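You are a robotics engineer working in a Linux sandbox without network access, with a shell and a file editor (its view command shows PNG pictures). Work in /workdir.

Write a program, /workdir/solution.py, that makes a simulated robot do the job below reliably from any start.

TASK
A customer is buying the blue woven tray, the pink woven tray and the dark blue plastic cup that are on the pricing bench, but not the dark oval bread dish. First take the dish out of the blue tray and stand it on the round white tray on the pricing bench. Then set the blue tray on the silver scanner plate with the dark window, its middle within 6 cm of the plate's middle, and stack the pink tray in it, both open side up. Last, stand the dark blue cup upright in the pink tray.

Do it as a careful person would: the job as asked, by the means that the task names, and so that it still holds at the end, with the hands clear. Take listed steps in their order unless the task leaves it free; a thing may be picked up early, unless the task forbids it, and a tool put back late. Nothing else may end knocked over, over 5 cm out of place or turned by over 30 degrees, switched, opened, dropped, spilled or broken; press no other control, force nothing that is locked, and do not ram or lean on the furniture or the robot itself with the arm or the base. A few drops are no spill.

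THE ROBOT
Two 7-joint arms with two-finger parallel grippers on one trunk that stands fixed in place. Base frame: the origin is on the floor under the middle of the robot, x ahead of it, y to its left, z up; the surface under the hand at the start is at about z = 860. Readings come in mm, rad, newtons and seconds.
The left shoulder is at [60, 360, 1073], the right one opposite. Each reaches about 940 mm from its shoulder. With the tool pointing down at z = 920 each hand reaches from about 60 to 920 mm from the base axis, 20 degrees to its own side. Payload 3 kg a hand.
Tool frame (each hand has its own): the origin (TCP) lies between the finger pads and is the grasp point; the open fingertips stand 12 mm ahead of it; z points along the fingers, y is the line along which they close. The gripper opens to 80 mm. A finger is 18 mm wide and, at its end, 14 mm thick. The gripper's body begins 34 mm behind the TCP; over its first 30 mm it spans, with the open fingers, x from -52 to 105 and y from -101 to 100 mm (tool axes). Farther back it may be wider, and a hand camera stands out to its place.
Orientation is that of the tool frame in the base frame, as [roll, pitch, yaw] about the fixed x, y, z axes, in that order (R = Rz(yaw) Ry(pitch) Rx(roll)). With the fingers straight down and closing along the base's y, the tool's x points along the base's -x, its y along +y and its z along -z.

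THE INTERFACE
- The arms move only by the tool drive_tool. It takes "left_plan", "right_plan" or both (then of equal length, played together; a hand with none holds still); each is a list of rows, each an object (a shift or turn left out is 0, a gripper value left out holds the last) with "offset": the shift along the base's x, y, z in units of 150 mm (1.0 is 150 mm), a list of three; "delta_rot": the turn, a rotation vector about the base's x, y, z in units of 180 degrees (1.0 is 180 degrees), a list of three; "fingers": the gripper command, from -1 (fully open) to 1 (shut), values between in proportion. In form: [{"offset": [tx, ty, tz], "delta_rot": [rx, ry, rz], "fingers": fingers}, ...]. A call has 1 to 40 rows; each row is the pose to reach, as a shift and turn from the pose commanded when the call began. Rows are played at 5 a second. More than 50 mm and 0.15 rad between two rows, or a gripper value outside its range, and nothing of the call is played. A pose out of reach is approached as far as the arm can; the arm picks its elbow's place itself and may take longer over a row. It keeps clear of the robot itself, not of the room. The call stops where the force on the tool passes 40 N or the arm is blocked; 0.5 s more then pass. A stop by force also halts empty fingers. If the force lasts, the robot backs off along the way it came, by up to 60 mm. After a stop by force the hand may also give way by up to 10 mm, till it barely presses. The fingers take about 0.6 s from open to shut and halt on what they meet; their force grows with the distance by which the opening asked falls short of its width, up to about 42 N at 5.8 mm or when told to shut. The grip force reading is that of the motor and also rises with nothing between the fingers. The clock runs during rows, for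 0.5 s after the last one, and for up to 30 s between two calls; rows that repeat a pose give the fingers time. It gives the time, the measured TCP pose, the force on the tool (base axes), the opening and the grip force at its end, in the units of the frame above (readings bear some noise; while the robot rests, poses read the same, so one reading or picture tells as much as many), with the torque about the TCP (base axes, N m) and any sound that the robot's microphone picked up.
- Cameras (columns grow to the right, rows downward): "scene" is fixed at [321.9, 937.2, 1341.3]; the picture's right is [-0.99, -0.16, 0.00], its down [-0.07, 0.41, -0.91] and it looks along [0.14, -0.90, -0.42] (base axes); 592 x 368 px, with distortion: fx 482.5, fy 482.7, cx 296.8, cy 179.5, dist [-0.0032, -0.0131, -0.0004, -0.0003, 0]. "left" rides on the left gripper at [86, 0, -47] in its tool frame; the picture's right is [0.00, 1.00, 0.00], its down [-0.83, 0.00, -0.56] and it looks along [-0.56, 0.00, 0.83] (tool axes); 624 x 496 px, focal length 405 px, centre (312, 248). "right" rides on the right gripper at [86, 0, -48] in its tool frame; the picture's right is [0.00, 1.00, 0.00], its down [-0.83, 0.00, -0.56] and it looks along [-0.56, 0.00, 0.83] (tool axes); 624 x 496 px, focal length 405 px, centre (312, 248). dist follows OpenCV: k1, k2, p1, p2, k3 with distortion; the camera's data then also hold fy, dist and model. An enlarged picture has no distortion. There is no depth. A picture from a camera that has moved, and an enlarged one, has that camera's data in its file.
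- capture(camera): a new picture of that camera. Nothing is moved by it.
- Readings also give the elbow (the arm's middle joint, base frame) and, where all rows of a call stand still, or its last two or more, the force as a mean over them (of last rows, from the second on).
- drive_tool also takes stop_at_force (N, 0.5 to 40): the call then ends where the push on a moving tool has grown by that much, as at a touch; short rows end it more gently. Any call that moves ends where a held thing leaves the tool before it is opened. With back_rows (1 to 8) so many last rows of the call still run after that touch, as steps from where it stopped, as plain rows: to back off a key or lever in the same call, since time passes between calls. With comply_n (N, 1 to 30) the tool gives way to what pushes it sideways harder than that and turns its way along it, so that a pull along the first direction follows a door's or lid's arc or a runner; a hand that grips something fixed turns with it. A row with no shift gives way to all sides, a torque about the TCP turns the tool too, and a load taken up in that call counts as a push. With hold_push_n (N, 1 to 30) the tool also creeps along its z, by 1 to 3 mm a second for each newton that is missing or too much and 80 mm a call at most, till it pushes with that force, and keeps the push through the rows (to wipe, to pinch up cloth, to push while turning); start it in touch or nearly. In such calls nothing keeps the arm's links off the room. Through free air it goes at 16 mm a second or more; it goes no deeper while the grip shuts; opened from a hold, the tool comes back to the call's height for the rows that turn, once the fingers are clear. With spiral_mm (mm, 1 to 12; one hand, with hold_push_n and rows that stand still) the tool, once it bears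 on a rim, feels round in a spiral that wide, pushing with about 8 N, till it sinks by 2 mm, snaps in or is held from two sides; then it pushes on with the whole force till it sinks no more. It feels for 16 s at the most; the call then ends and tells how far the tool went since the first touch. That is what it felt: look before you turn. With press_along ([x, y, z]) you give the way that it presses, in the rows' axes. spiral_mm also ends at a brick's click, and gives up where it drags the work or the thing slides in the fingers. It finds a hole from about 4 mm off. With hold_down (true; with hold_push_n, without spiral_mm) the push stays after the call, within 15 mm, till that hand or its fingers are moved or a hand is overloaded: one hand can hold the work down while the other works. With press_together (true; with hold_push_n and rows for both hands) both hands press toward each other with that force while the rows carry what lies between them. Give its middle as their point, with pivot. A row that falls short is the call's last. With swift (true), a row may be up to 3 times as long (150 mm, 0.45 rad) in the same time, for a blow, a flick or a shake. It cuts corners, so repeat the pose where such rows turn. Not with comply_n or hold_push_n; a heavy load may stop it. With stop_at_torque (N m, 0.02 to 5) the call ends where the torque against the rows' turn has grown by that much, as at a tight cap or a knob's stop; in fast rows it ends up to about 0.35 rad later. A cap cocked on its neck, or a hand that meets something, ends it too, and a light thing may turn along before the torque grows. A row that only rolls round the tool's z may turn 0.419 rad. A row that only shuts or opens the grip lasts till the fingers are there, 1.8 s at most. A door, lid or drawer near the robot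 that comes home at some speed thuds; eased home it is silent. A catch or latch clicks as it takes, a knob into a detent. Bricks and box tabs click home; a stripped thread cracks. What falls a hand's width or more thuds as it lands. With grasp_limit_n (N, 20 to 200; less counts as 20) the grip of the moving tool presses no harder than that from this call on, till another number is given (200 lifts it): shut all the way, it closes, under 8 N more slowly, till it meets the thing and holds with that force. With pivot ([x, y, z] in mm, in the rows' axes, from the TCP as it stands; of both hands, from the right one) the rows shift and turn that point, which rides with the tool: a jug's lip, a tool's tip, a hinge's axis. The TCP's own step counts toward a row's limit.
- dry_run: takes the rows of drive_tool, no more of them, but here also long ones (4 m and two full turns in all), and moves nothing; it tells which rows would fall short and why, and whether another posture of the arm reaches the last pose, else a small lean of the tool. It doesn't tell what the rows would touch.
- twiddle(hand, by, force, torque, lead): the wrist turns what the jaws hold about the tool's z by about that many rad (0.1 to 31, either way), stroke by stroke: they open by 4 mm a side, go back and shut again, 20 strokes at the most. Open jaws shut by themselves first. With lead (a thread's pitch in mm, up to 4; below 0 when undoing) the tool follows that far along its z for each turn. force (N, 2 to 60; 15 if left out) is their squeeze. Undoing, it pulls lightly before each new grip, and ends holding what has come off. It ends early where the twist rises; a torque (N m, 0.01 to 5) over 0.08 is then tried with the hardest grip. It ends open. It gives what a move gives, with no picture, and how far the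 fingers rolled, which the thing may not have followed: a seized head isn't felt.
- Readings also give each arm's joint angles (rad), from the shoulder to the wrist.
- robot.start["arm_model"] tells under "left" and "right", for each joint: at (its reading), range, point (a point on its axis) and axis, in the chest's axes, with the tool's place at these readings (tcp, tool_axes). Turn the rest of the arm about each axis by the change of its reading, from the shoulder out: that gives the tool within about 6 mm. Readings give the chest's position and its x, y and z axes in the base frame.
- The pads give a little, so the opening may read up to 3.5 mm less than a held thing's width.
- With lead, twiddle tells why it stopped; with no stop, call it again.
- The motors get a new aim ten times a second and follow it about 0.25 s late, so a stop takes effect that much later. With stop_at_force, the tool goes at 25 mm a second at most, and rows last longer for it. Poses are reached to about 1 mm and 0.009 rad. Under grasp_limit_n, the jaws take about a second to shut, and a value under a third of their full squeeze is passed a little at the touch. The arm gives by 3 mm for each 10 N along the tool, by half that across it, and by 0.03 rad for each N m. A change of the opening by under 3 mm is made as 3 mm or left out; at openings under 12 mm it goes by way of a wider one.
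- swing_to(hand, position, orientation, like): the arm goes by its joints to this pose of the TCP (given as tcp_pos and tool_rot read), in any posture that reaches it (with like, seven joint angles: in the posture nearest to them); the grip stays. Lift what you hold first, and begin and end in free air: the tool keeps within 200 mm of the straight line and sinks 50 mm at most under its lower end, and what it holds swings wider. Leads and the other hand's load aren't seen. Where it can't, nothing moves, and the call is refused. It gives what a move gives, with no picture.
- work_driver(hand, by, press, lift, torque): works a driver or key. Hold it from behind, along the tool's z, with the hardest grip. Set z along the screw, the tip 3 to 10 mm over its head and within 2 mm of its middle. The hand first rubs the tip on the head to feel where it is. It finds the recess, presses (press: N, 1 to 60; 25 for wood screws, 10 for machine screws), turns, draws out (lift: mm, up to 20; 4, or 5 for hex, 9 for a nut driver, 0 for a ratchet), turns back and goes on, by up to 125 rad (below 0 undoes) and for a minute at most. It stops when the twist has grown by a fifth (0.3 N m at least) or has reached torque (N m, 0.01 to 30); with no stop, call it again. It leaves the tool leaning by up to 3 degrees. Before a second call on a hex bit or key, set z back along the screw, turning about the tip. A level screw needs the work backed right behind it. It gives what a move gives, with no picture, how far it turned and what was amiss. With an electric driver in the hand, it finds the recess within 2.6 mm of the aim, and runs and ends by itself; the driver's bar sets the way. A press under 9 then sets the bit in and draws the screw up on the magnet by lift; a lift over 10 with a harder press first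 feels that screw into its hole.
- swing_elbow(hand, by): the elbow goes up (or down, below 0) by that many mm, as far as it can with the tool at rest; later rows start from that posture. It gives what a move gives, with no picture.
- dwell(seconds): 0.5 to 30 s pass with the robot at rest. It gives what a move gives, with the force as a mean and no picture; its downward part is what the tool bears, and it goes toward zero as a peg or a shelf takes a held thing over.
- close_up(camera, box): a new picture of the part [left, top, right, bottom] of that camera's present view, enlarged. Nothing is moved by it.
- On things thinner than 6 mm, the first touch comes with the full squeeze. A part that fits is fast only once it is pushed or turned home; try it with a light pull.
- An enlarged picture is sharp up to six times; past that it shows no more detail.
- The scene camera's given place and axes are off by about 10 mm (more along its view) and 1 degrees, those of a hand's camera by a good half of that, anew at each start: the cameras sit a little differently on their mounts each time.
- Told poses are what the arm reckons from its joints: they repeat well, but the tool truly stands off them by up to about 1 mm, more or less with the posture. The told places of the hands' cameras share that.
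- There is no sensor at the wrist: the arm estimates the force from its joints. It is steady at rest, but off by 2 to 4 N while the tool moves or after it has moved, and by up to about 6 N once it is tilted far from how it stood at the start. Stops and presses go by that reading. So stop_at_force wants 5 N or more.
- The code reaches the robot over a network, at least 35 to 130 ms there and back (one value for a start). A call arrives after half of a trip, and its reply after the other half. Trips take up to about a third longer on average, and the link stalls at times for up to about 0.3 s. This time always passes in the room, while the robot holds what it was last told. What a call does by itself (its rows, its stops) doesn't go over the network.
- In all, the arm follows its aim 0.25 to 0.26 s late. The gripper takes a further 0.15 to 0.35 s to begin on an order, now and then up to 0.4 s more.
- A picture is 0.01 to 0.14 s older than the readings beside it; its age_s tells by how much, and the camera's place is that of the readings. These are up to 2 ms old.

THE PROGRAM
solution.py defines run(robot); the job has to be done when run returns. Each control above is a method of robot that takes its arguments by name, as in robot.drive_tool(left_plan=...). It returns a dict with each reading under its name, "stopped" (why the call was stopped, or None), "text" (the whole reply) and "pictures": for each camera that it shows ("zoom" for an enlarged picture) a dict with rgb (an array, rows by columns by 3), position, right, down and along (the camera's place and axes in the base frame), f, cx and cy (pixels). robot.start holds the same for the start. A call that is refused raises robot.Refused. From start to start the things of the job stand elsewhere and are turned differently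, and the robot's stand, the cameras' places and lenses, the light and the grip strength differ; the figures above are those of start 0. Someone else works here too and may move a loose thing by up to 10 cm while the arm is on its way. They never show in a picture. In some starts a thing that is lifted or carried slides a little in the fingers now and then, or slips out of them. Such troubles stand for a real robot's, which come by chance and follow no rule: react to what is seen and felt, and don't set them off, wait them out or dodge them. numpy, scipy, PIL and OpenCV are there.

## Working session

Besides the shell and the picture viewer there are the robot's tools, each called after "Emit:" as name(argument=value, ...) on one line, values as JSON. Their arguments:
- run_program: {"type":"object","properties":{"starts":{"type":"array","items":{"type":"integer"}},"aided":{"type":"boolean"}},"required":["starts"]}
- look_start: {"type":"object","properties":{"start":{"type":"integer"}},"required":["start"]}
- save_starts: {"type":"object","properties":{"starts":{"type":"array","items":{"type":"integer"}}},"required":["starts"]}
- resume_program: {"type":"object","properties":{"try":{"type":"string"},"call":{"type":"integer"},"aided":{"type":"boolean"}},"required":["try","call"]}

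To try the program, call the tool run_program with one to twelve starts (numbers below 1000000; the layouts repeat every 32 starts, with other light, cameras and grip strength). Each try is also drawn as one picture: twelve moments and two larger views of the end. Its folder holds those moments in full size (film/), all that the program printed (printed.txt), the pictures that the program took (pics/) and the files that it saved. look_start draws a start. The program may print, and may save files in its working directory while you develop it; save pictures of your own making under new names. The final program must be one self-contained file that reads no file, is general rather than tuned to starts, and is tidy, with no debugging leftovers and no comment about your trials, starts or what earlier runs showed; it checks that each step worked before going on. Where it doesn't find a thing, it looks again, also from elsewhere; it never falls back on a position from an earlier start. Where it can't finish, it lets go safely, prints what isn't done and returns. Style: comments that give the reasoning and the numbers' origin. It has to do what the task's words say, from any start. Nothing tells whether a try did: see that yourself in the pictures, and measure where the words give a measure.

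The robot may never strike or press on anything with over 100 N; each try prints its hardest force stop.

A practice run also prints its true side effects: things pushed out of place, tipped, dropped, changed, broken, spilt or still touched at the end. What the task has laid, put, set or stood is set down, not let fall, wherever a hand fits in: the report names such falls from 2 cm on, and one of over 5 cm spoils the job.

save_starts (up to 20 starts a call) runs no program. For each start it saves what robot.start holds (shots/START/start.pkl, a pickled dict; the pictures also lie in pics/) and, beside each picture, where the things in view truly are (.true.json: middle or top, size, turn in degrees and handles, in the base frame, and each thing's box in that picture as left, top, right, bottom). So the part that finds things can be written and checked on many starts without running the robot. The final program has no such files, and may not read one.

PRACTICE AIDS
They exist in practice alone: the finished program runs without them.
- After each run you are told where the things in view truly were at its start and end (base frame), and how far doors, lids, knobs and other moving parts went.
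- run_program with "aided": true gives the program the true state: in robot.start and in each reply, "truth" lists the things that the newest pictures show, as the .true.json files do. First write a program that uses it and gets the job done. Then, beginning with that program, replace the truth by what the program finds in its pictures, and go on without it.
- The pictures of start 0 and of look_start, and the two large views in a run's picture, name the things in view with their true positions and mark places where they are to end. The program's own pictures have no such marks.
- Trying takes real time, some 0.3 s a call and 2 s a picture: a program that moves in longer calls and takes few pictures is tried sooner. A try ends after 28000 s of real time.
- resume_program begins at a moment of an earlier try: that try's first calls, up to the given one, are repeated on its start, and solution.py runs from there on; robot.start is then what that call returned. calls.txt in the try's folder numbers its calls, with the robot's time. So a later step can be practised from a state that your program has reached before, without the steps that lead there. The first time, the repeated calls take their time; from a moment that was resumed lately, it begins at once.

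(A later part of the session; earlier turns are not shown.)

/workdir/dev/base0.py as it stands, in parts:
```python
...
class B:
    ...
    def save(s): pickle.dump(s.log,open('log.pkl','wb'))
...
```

View /workdir/runs/061_start368/film.png

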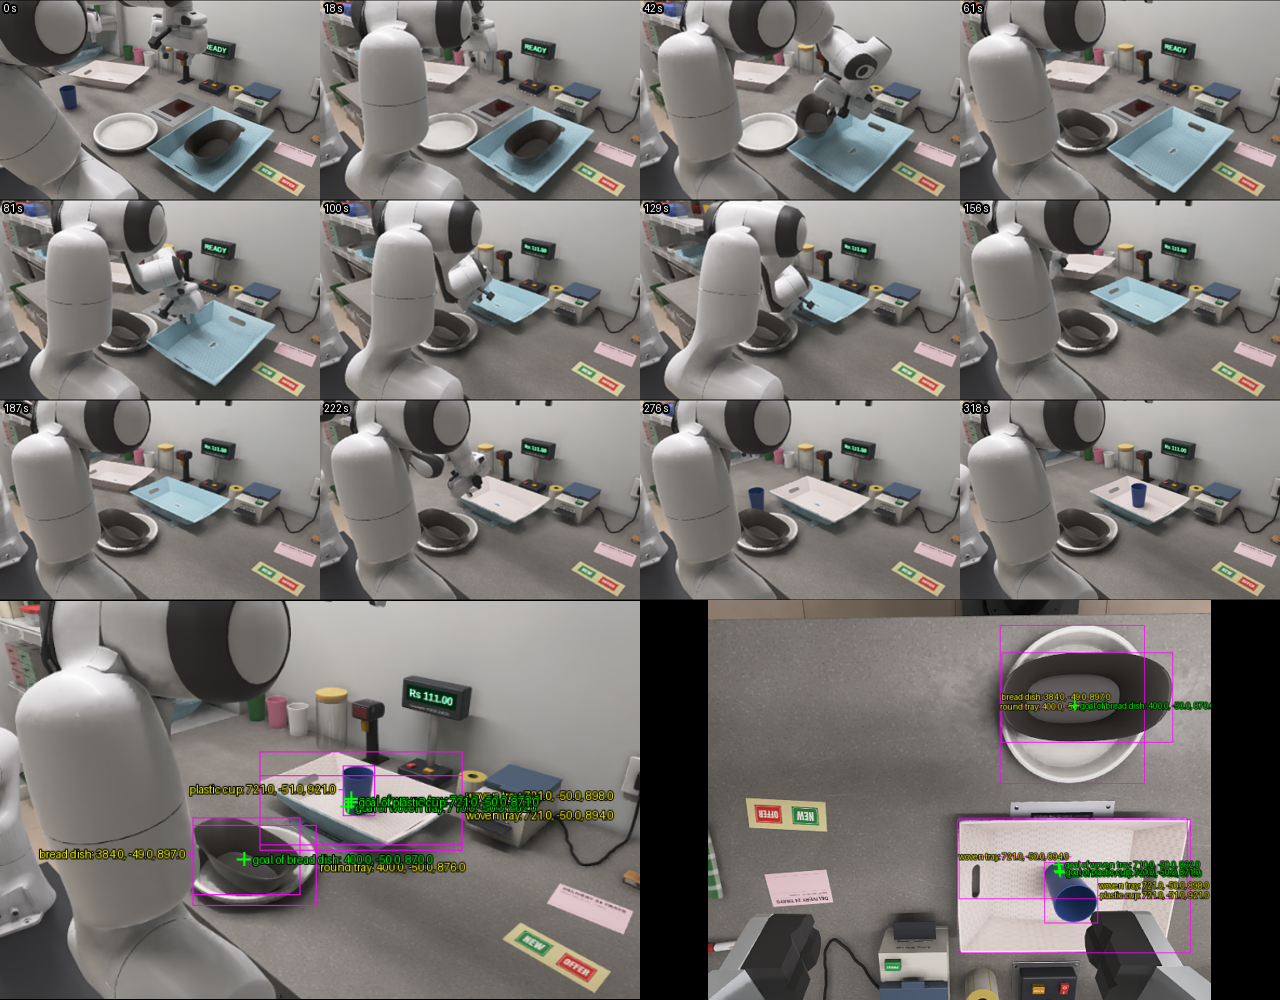

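View /workdir/runs/061_start364/film.png

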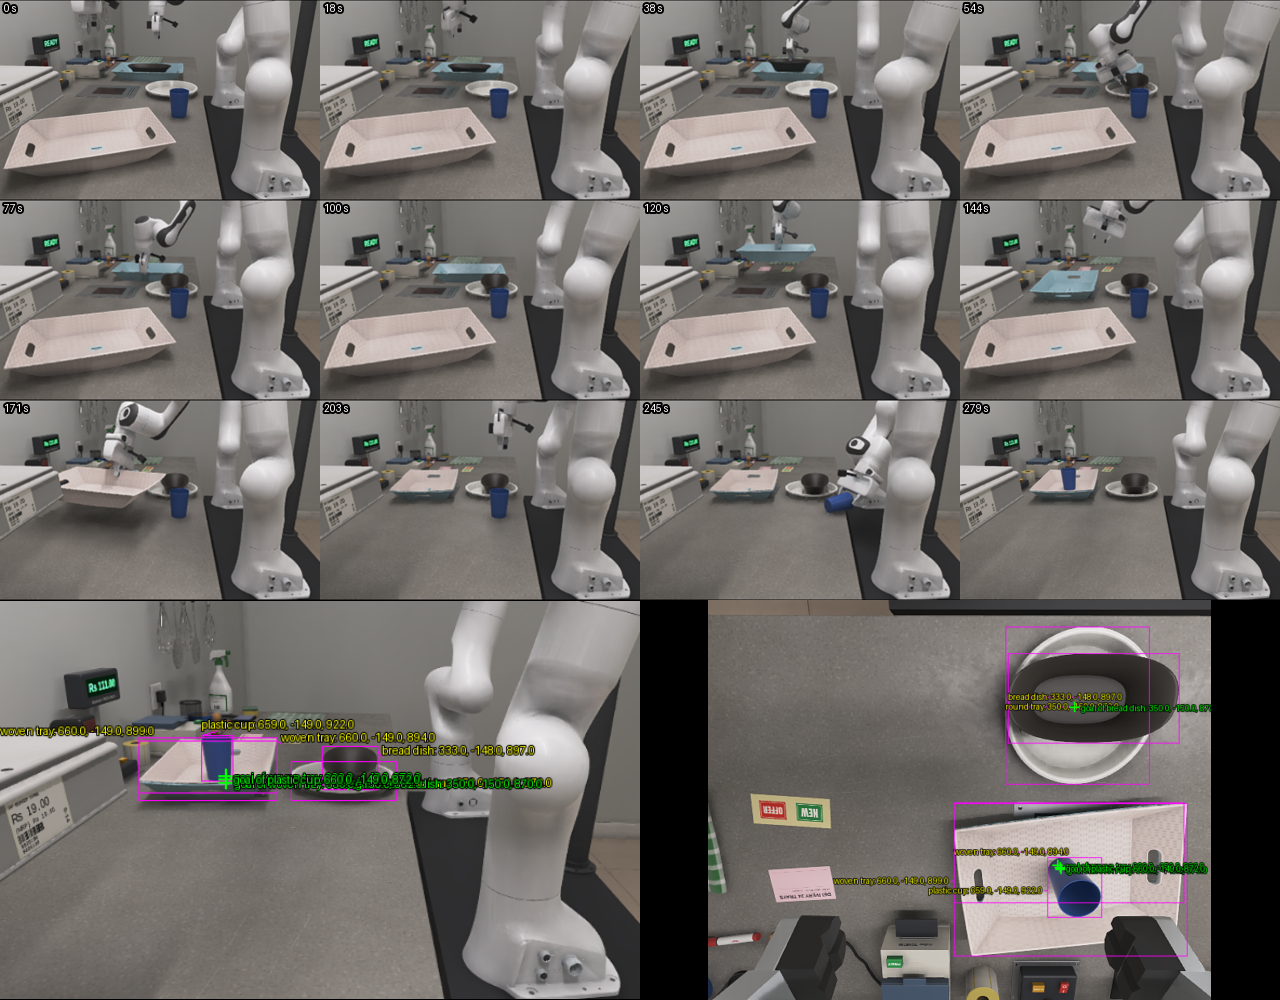

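View /workdir/runs/061_start361/film.png

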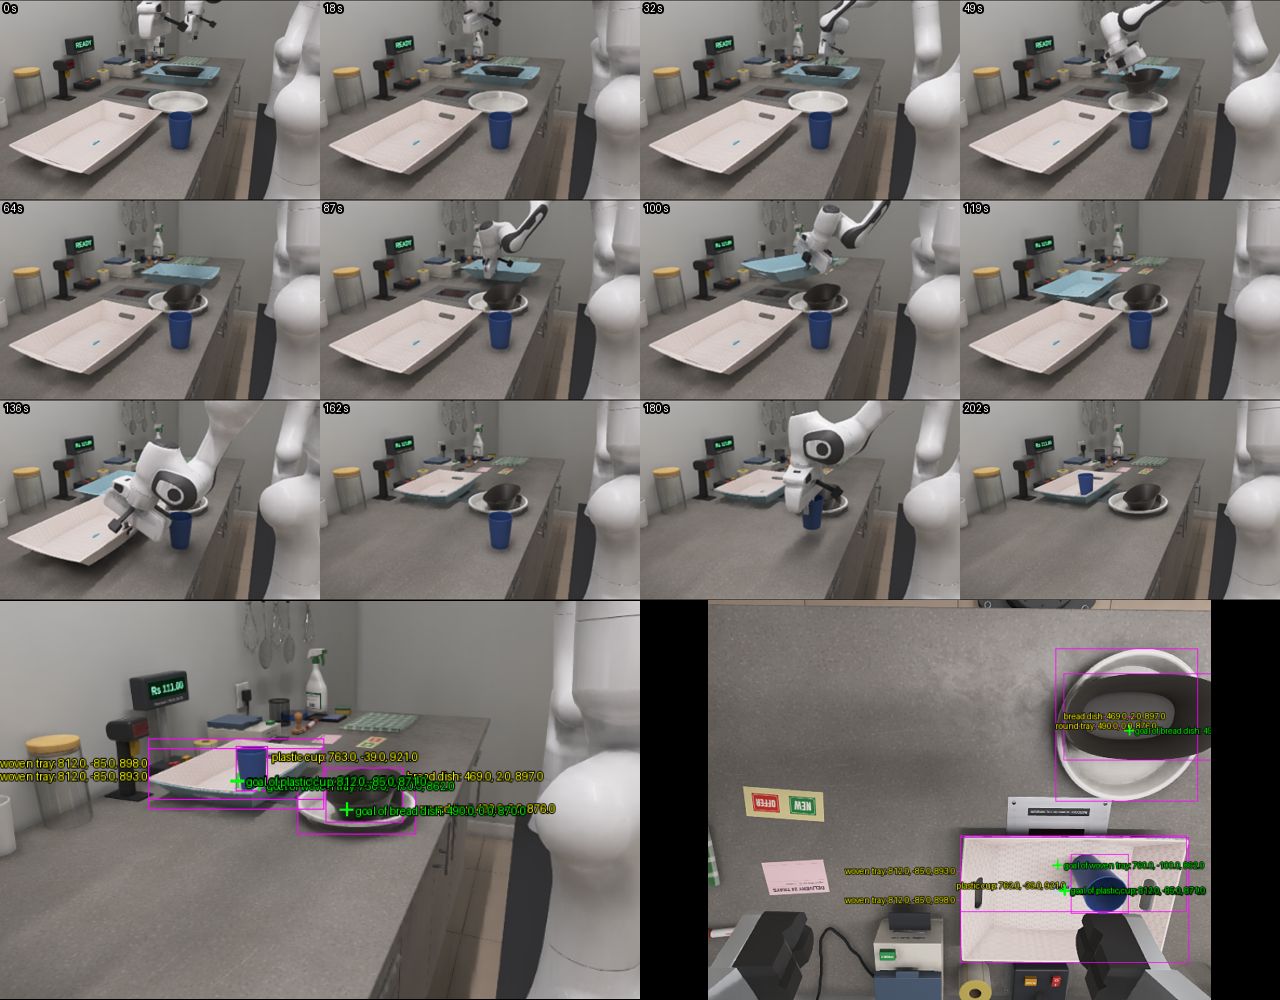

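```bash
cd /workdir; md5sum solution.py dev/final_v4.py runs/061_start371/solution.py runs/060_start348/solution.py; for d in runs/060_* runs/061_*; do echo "$d: $(tr '\n' '|' < $d/printed.txt)"; done; ls runs/061_start360/film; grep -nE "open\(|truth|import |np\.load|pickle" solution.py
```

```text
189d1389cd149d93061131537831570f  solution.py
189d1389cd149d93061131537831570f  dev/final_v4.py
189d1389cd149d93061131537831570f  runs/061_start371/solution.py
189d1389cd149d93061131537831570f  runs/060_start348/solution.py
runs/060_start348: Setback: the pink tray slipped out of the fingers.|Setback: the pink tray slipped out of the fingers.|All done.|
runs/060_start349: Setback: the pink tray slipped out of the fingers.|Setback: the dark blue cup slipped out of the fingers.|All done.|
runs/060_start350: All done.|
runs/060_start351: All done.|
runs/060_start352: All done.|
runs/060_start353: All done.|
runs/060_start354: All done.|
runs/060_start355: All done.|
runs/060_start356: Setback: the dark blue cup is no longer where it was.|All done.|
runs/060_start357: All done.|
runs/060_start358: All done.|
runs/060_start359: All done.|
runs/061_start360: Setback: the dark blue cup is no longer where it was.|All done.|
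runs/061_start361: All done.|
runs/061_start362: Setback: the dark blue cup is no longer where it was.|All done.|
runs/061_start363: All done.|
runs/061_start364: Setback: the blue tray slipped out of the fingers.|Setback: the dark blue cup slipped out of the fingers.|All done.|
runs/061_start365: All done.|
runs/061_start366: All done.|
runs/061_start367: Setback: the dark blue cup is no longer where it was.|All done.|
runs/061_start368: Setback: the blue tray slipped out of the fingers.|Setback: the dark blue cup slipped out of the fingers.|Setback: the dark blue cup slipped out of the fingers.|All done.|
runs/061_start369: All done.|
runs/061_start370: All done.|
runs/061_start371: All done.|
00_0s.png
01_18s.png
02_32s.png
03_49s.png
04_70s.png
05_83s.png
06_104s.png
07_118s.png
08_143s.png
09_172s.png
10_192s.png
11_219s.png
11:import itertools
12:from dataclasses import dataclass, replace
14:import cv2
15:import numpy as np
16:from scipy.ndimage import maximum_filter1d
17:from scipy.optimize import least_squares
18:from scipy.spatial import ConvexHull, cKDTree
19:from scipy.spatial.transform import Rotation
243:def is_open(mask, pixels):
282:    shown &= is_open(mask, pixels)
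381:        steps += list(colour_step(SHAPES["blue"], *view.sample(pixels))[is_open(mask, pixels).all(0)])
398:        hidden = ~is_open(mask, pixels)
```

```bash
cd /workdir; python3 - <<'E'
from PIL import Image
ims=[Image.open(f'runs/{r}/film.png').crop((0,0,1280,600)) for r in ('061_start360','061_start362','061_start367')]
o=Image.new('RGB',(1280,1800))
for i,m in enumerate(ims): o.paste(m,(0,600*i))
o.save('dev/cup_moved_check.png')
E
for s in 360 362 367; do echo == $s; tail -62 runs/061_start$s/calls.txt | cut -c1-150 | head -30; done
```

```text
== 360
96 133.2 s drive_tool
97 135.0 s drive_tool
98 136.6 s drive_tool
99 138.2 s drive_tool
100 139.8 s drive_tool
101 141.4 s drive_tool
102 143.1 s drive_tool
103 144.7 s drive_tool
104 146.3 s drive_tool
105 147.9 s drive_tool
106 149.5 s drive_tool
107 149.6 s capture
108 149.7 s capture
109 151.9 s drive_tool
110 155.3 s drive_tool
111 156.9 s drive_tool
112 158.3 s drive_tool
113 159.7 s drive_tool
114 163.1 s drive_tool
115 163.2 s capture
116 163.4 s capture
117 165.1 s dry_run
118 167.5 s drive_tool
119 169.5 s drive_tool
120 169.6 s capture
121 169.7 s capture
122 172.3 s drive_tool
123 173.8 s drive_tool
124 175.0 s drive_tool
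125 177.4 s drive_tool
== 362
92 128.6 s drive_tool
93 130.0 s drive_tool
94 130.0 s capture
95 130.1 s capture
96 132.5 s drive_tool
97 134.1 s drive_tool
98 135.7 s drive_tool
99 137.2 s drive_tool
100 138.8 s drive_tool
101 140.4 s drive_tool
102 141.7 s drive_tool
103 141.8 s capture
104 141.9 s capture
105 144.2 s drive_tool
106 147.7 s drive_tool
107 149.3 s drive_tool
108 150.7 s drive_tool
109 152.1 s drive_tool
110 155.6 s drive_tool
111 155.7 s capture
112 155.7 s capture
113 156.9 s dry_run
114 159.2 s drive_tool
115 161.4 s drive_tool
116 161.5 s capture
117 161.6 s capture
118 164.1 s drive_tool
119 165.5 s drive_tool
120 166.7 s drive_tool
121 169.2 s drive_tool
== 367
95 136.0 s drive_tool
96 136.1 s capture
97 136.2 s capture
98 138.6 s drive_tool
99 140.2 s drive_tool
100 141.8 s drive_tool
101 143.3 s drive_tool
102 144.9 s drive_tool
103 146.5 s drive_tool
104 148.1 s drive_tool
105 149.1 s drive_tool
106 149.1 s capture
107 149.2 s capture
108 151.3 s drive_tool
109 154.7 s drive_tool
110 156.3 s drive_tool
111 157.7 s drive_tool
112 159.0 s drive_tool
113 162.6 s drive_tool
114 162.6 s capture
115 162.7 s capture
116 164.2 s dry_run
117 167.5 s drive_tool
118 169.5 s drive_tool
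119 169.6 s capture
120 169.7 s capture
121 172.0 s drive_tool
122 173.4 s drive_tool
123 174.5 s drive_tool
124 178.1 s drive_tool
```

View /workdir/dev/cup_moved_check.png

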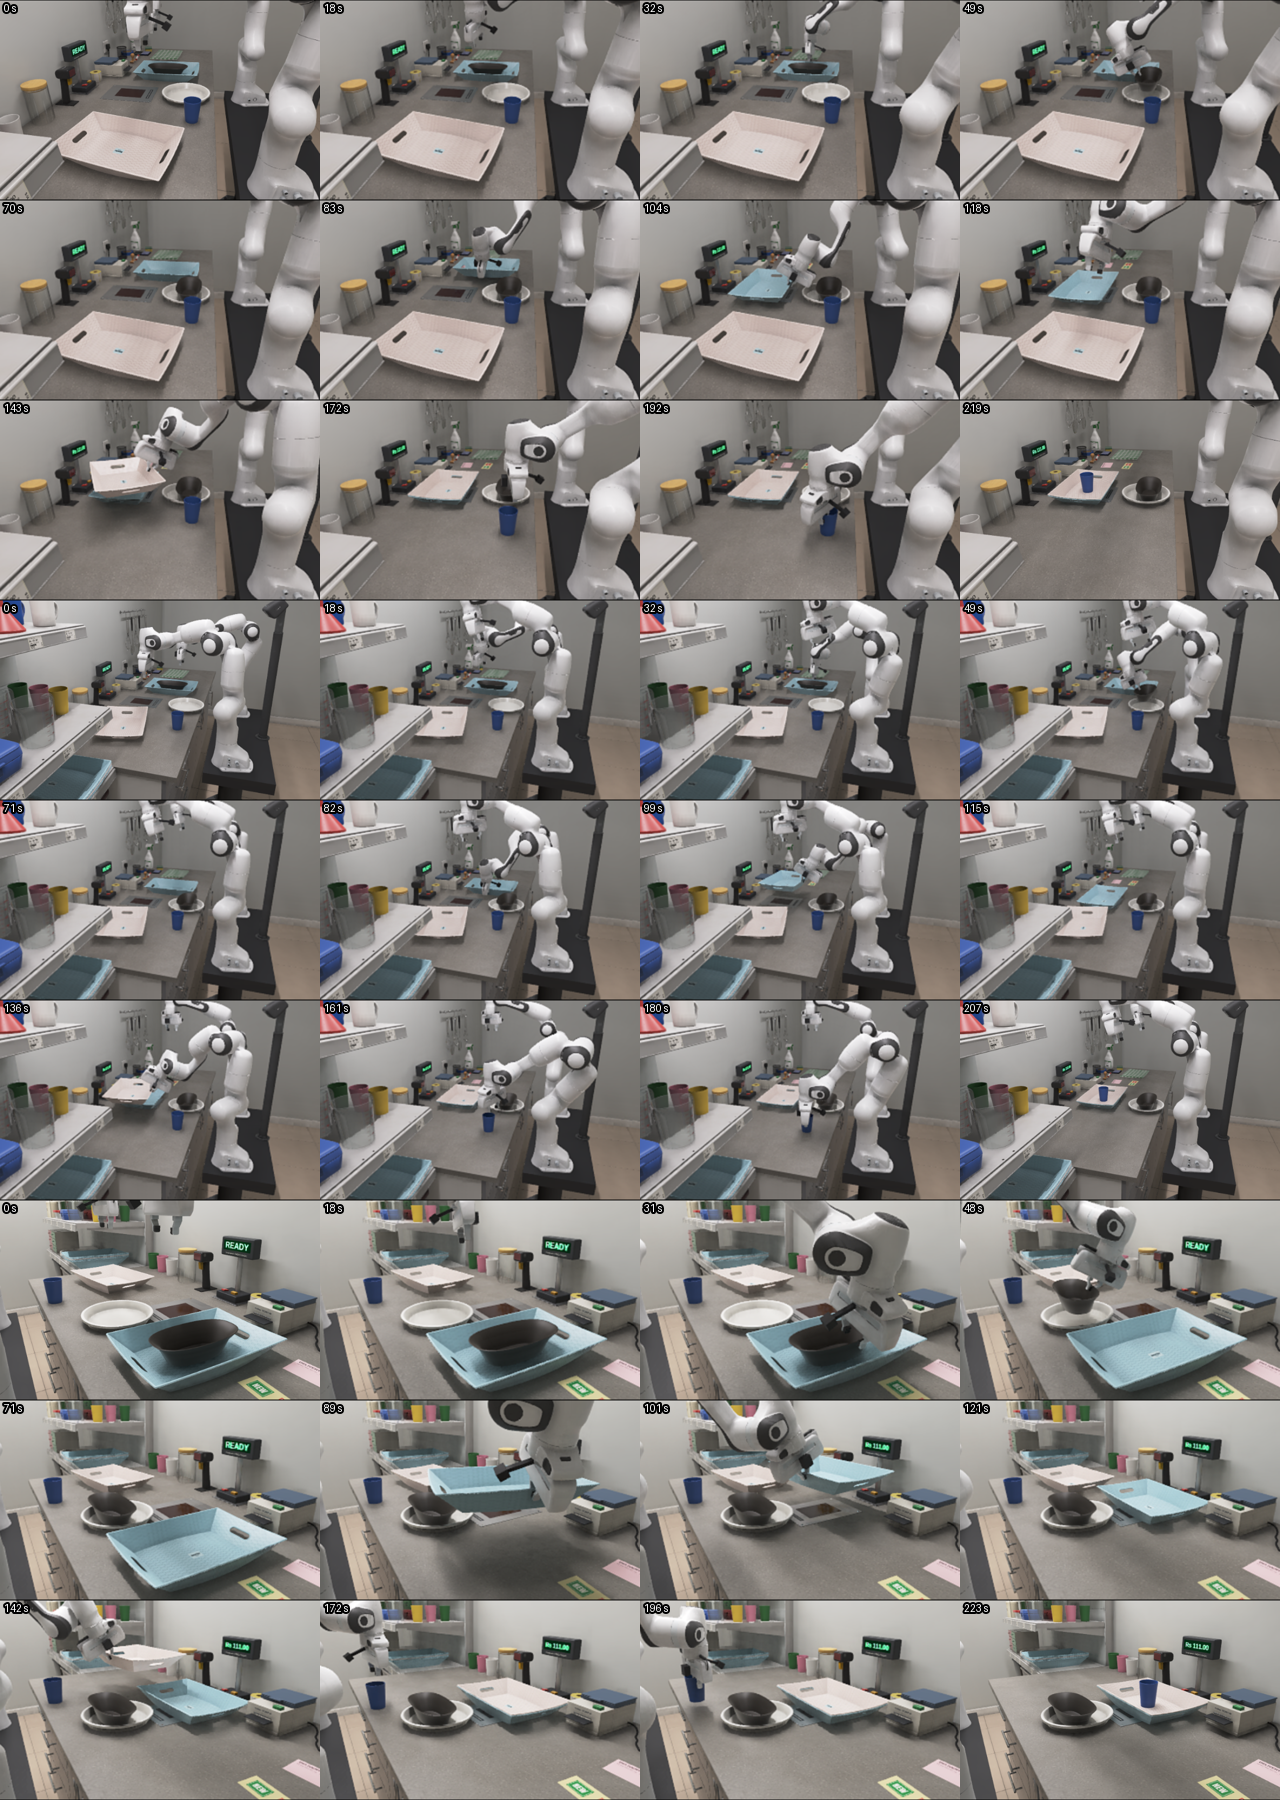

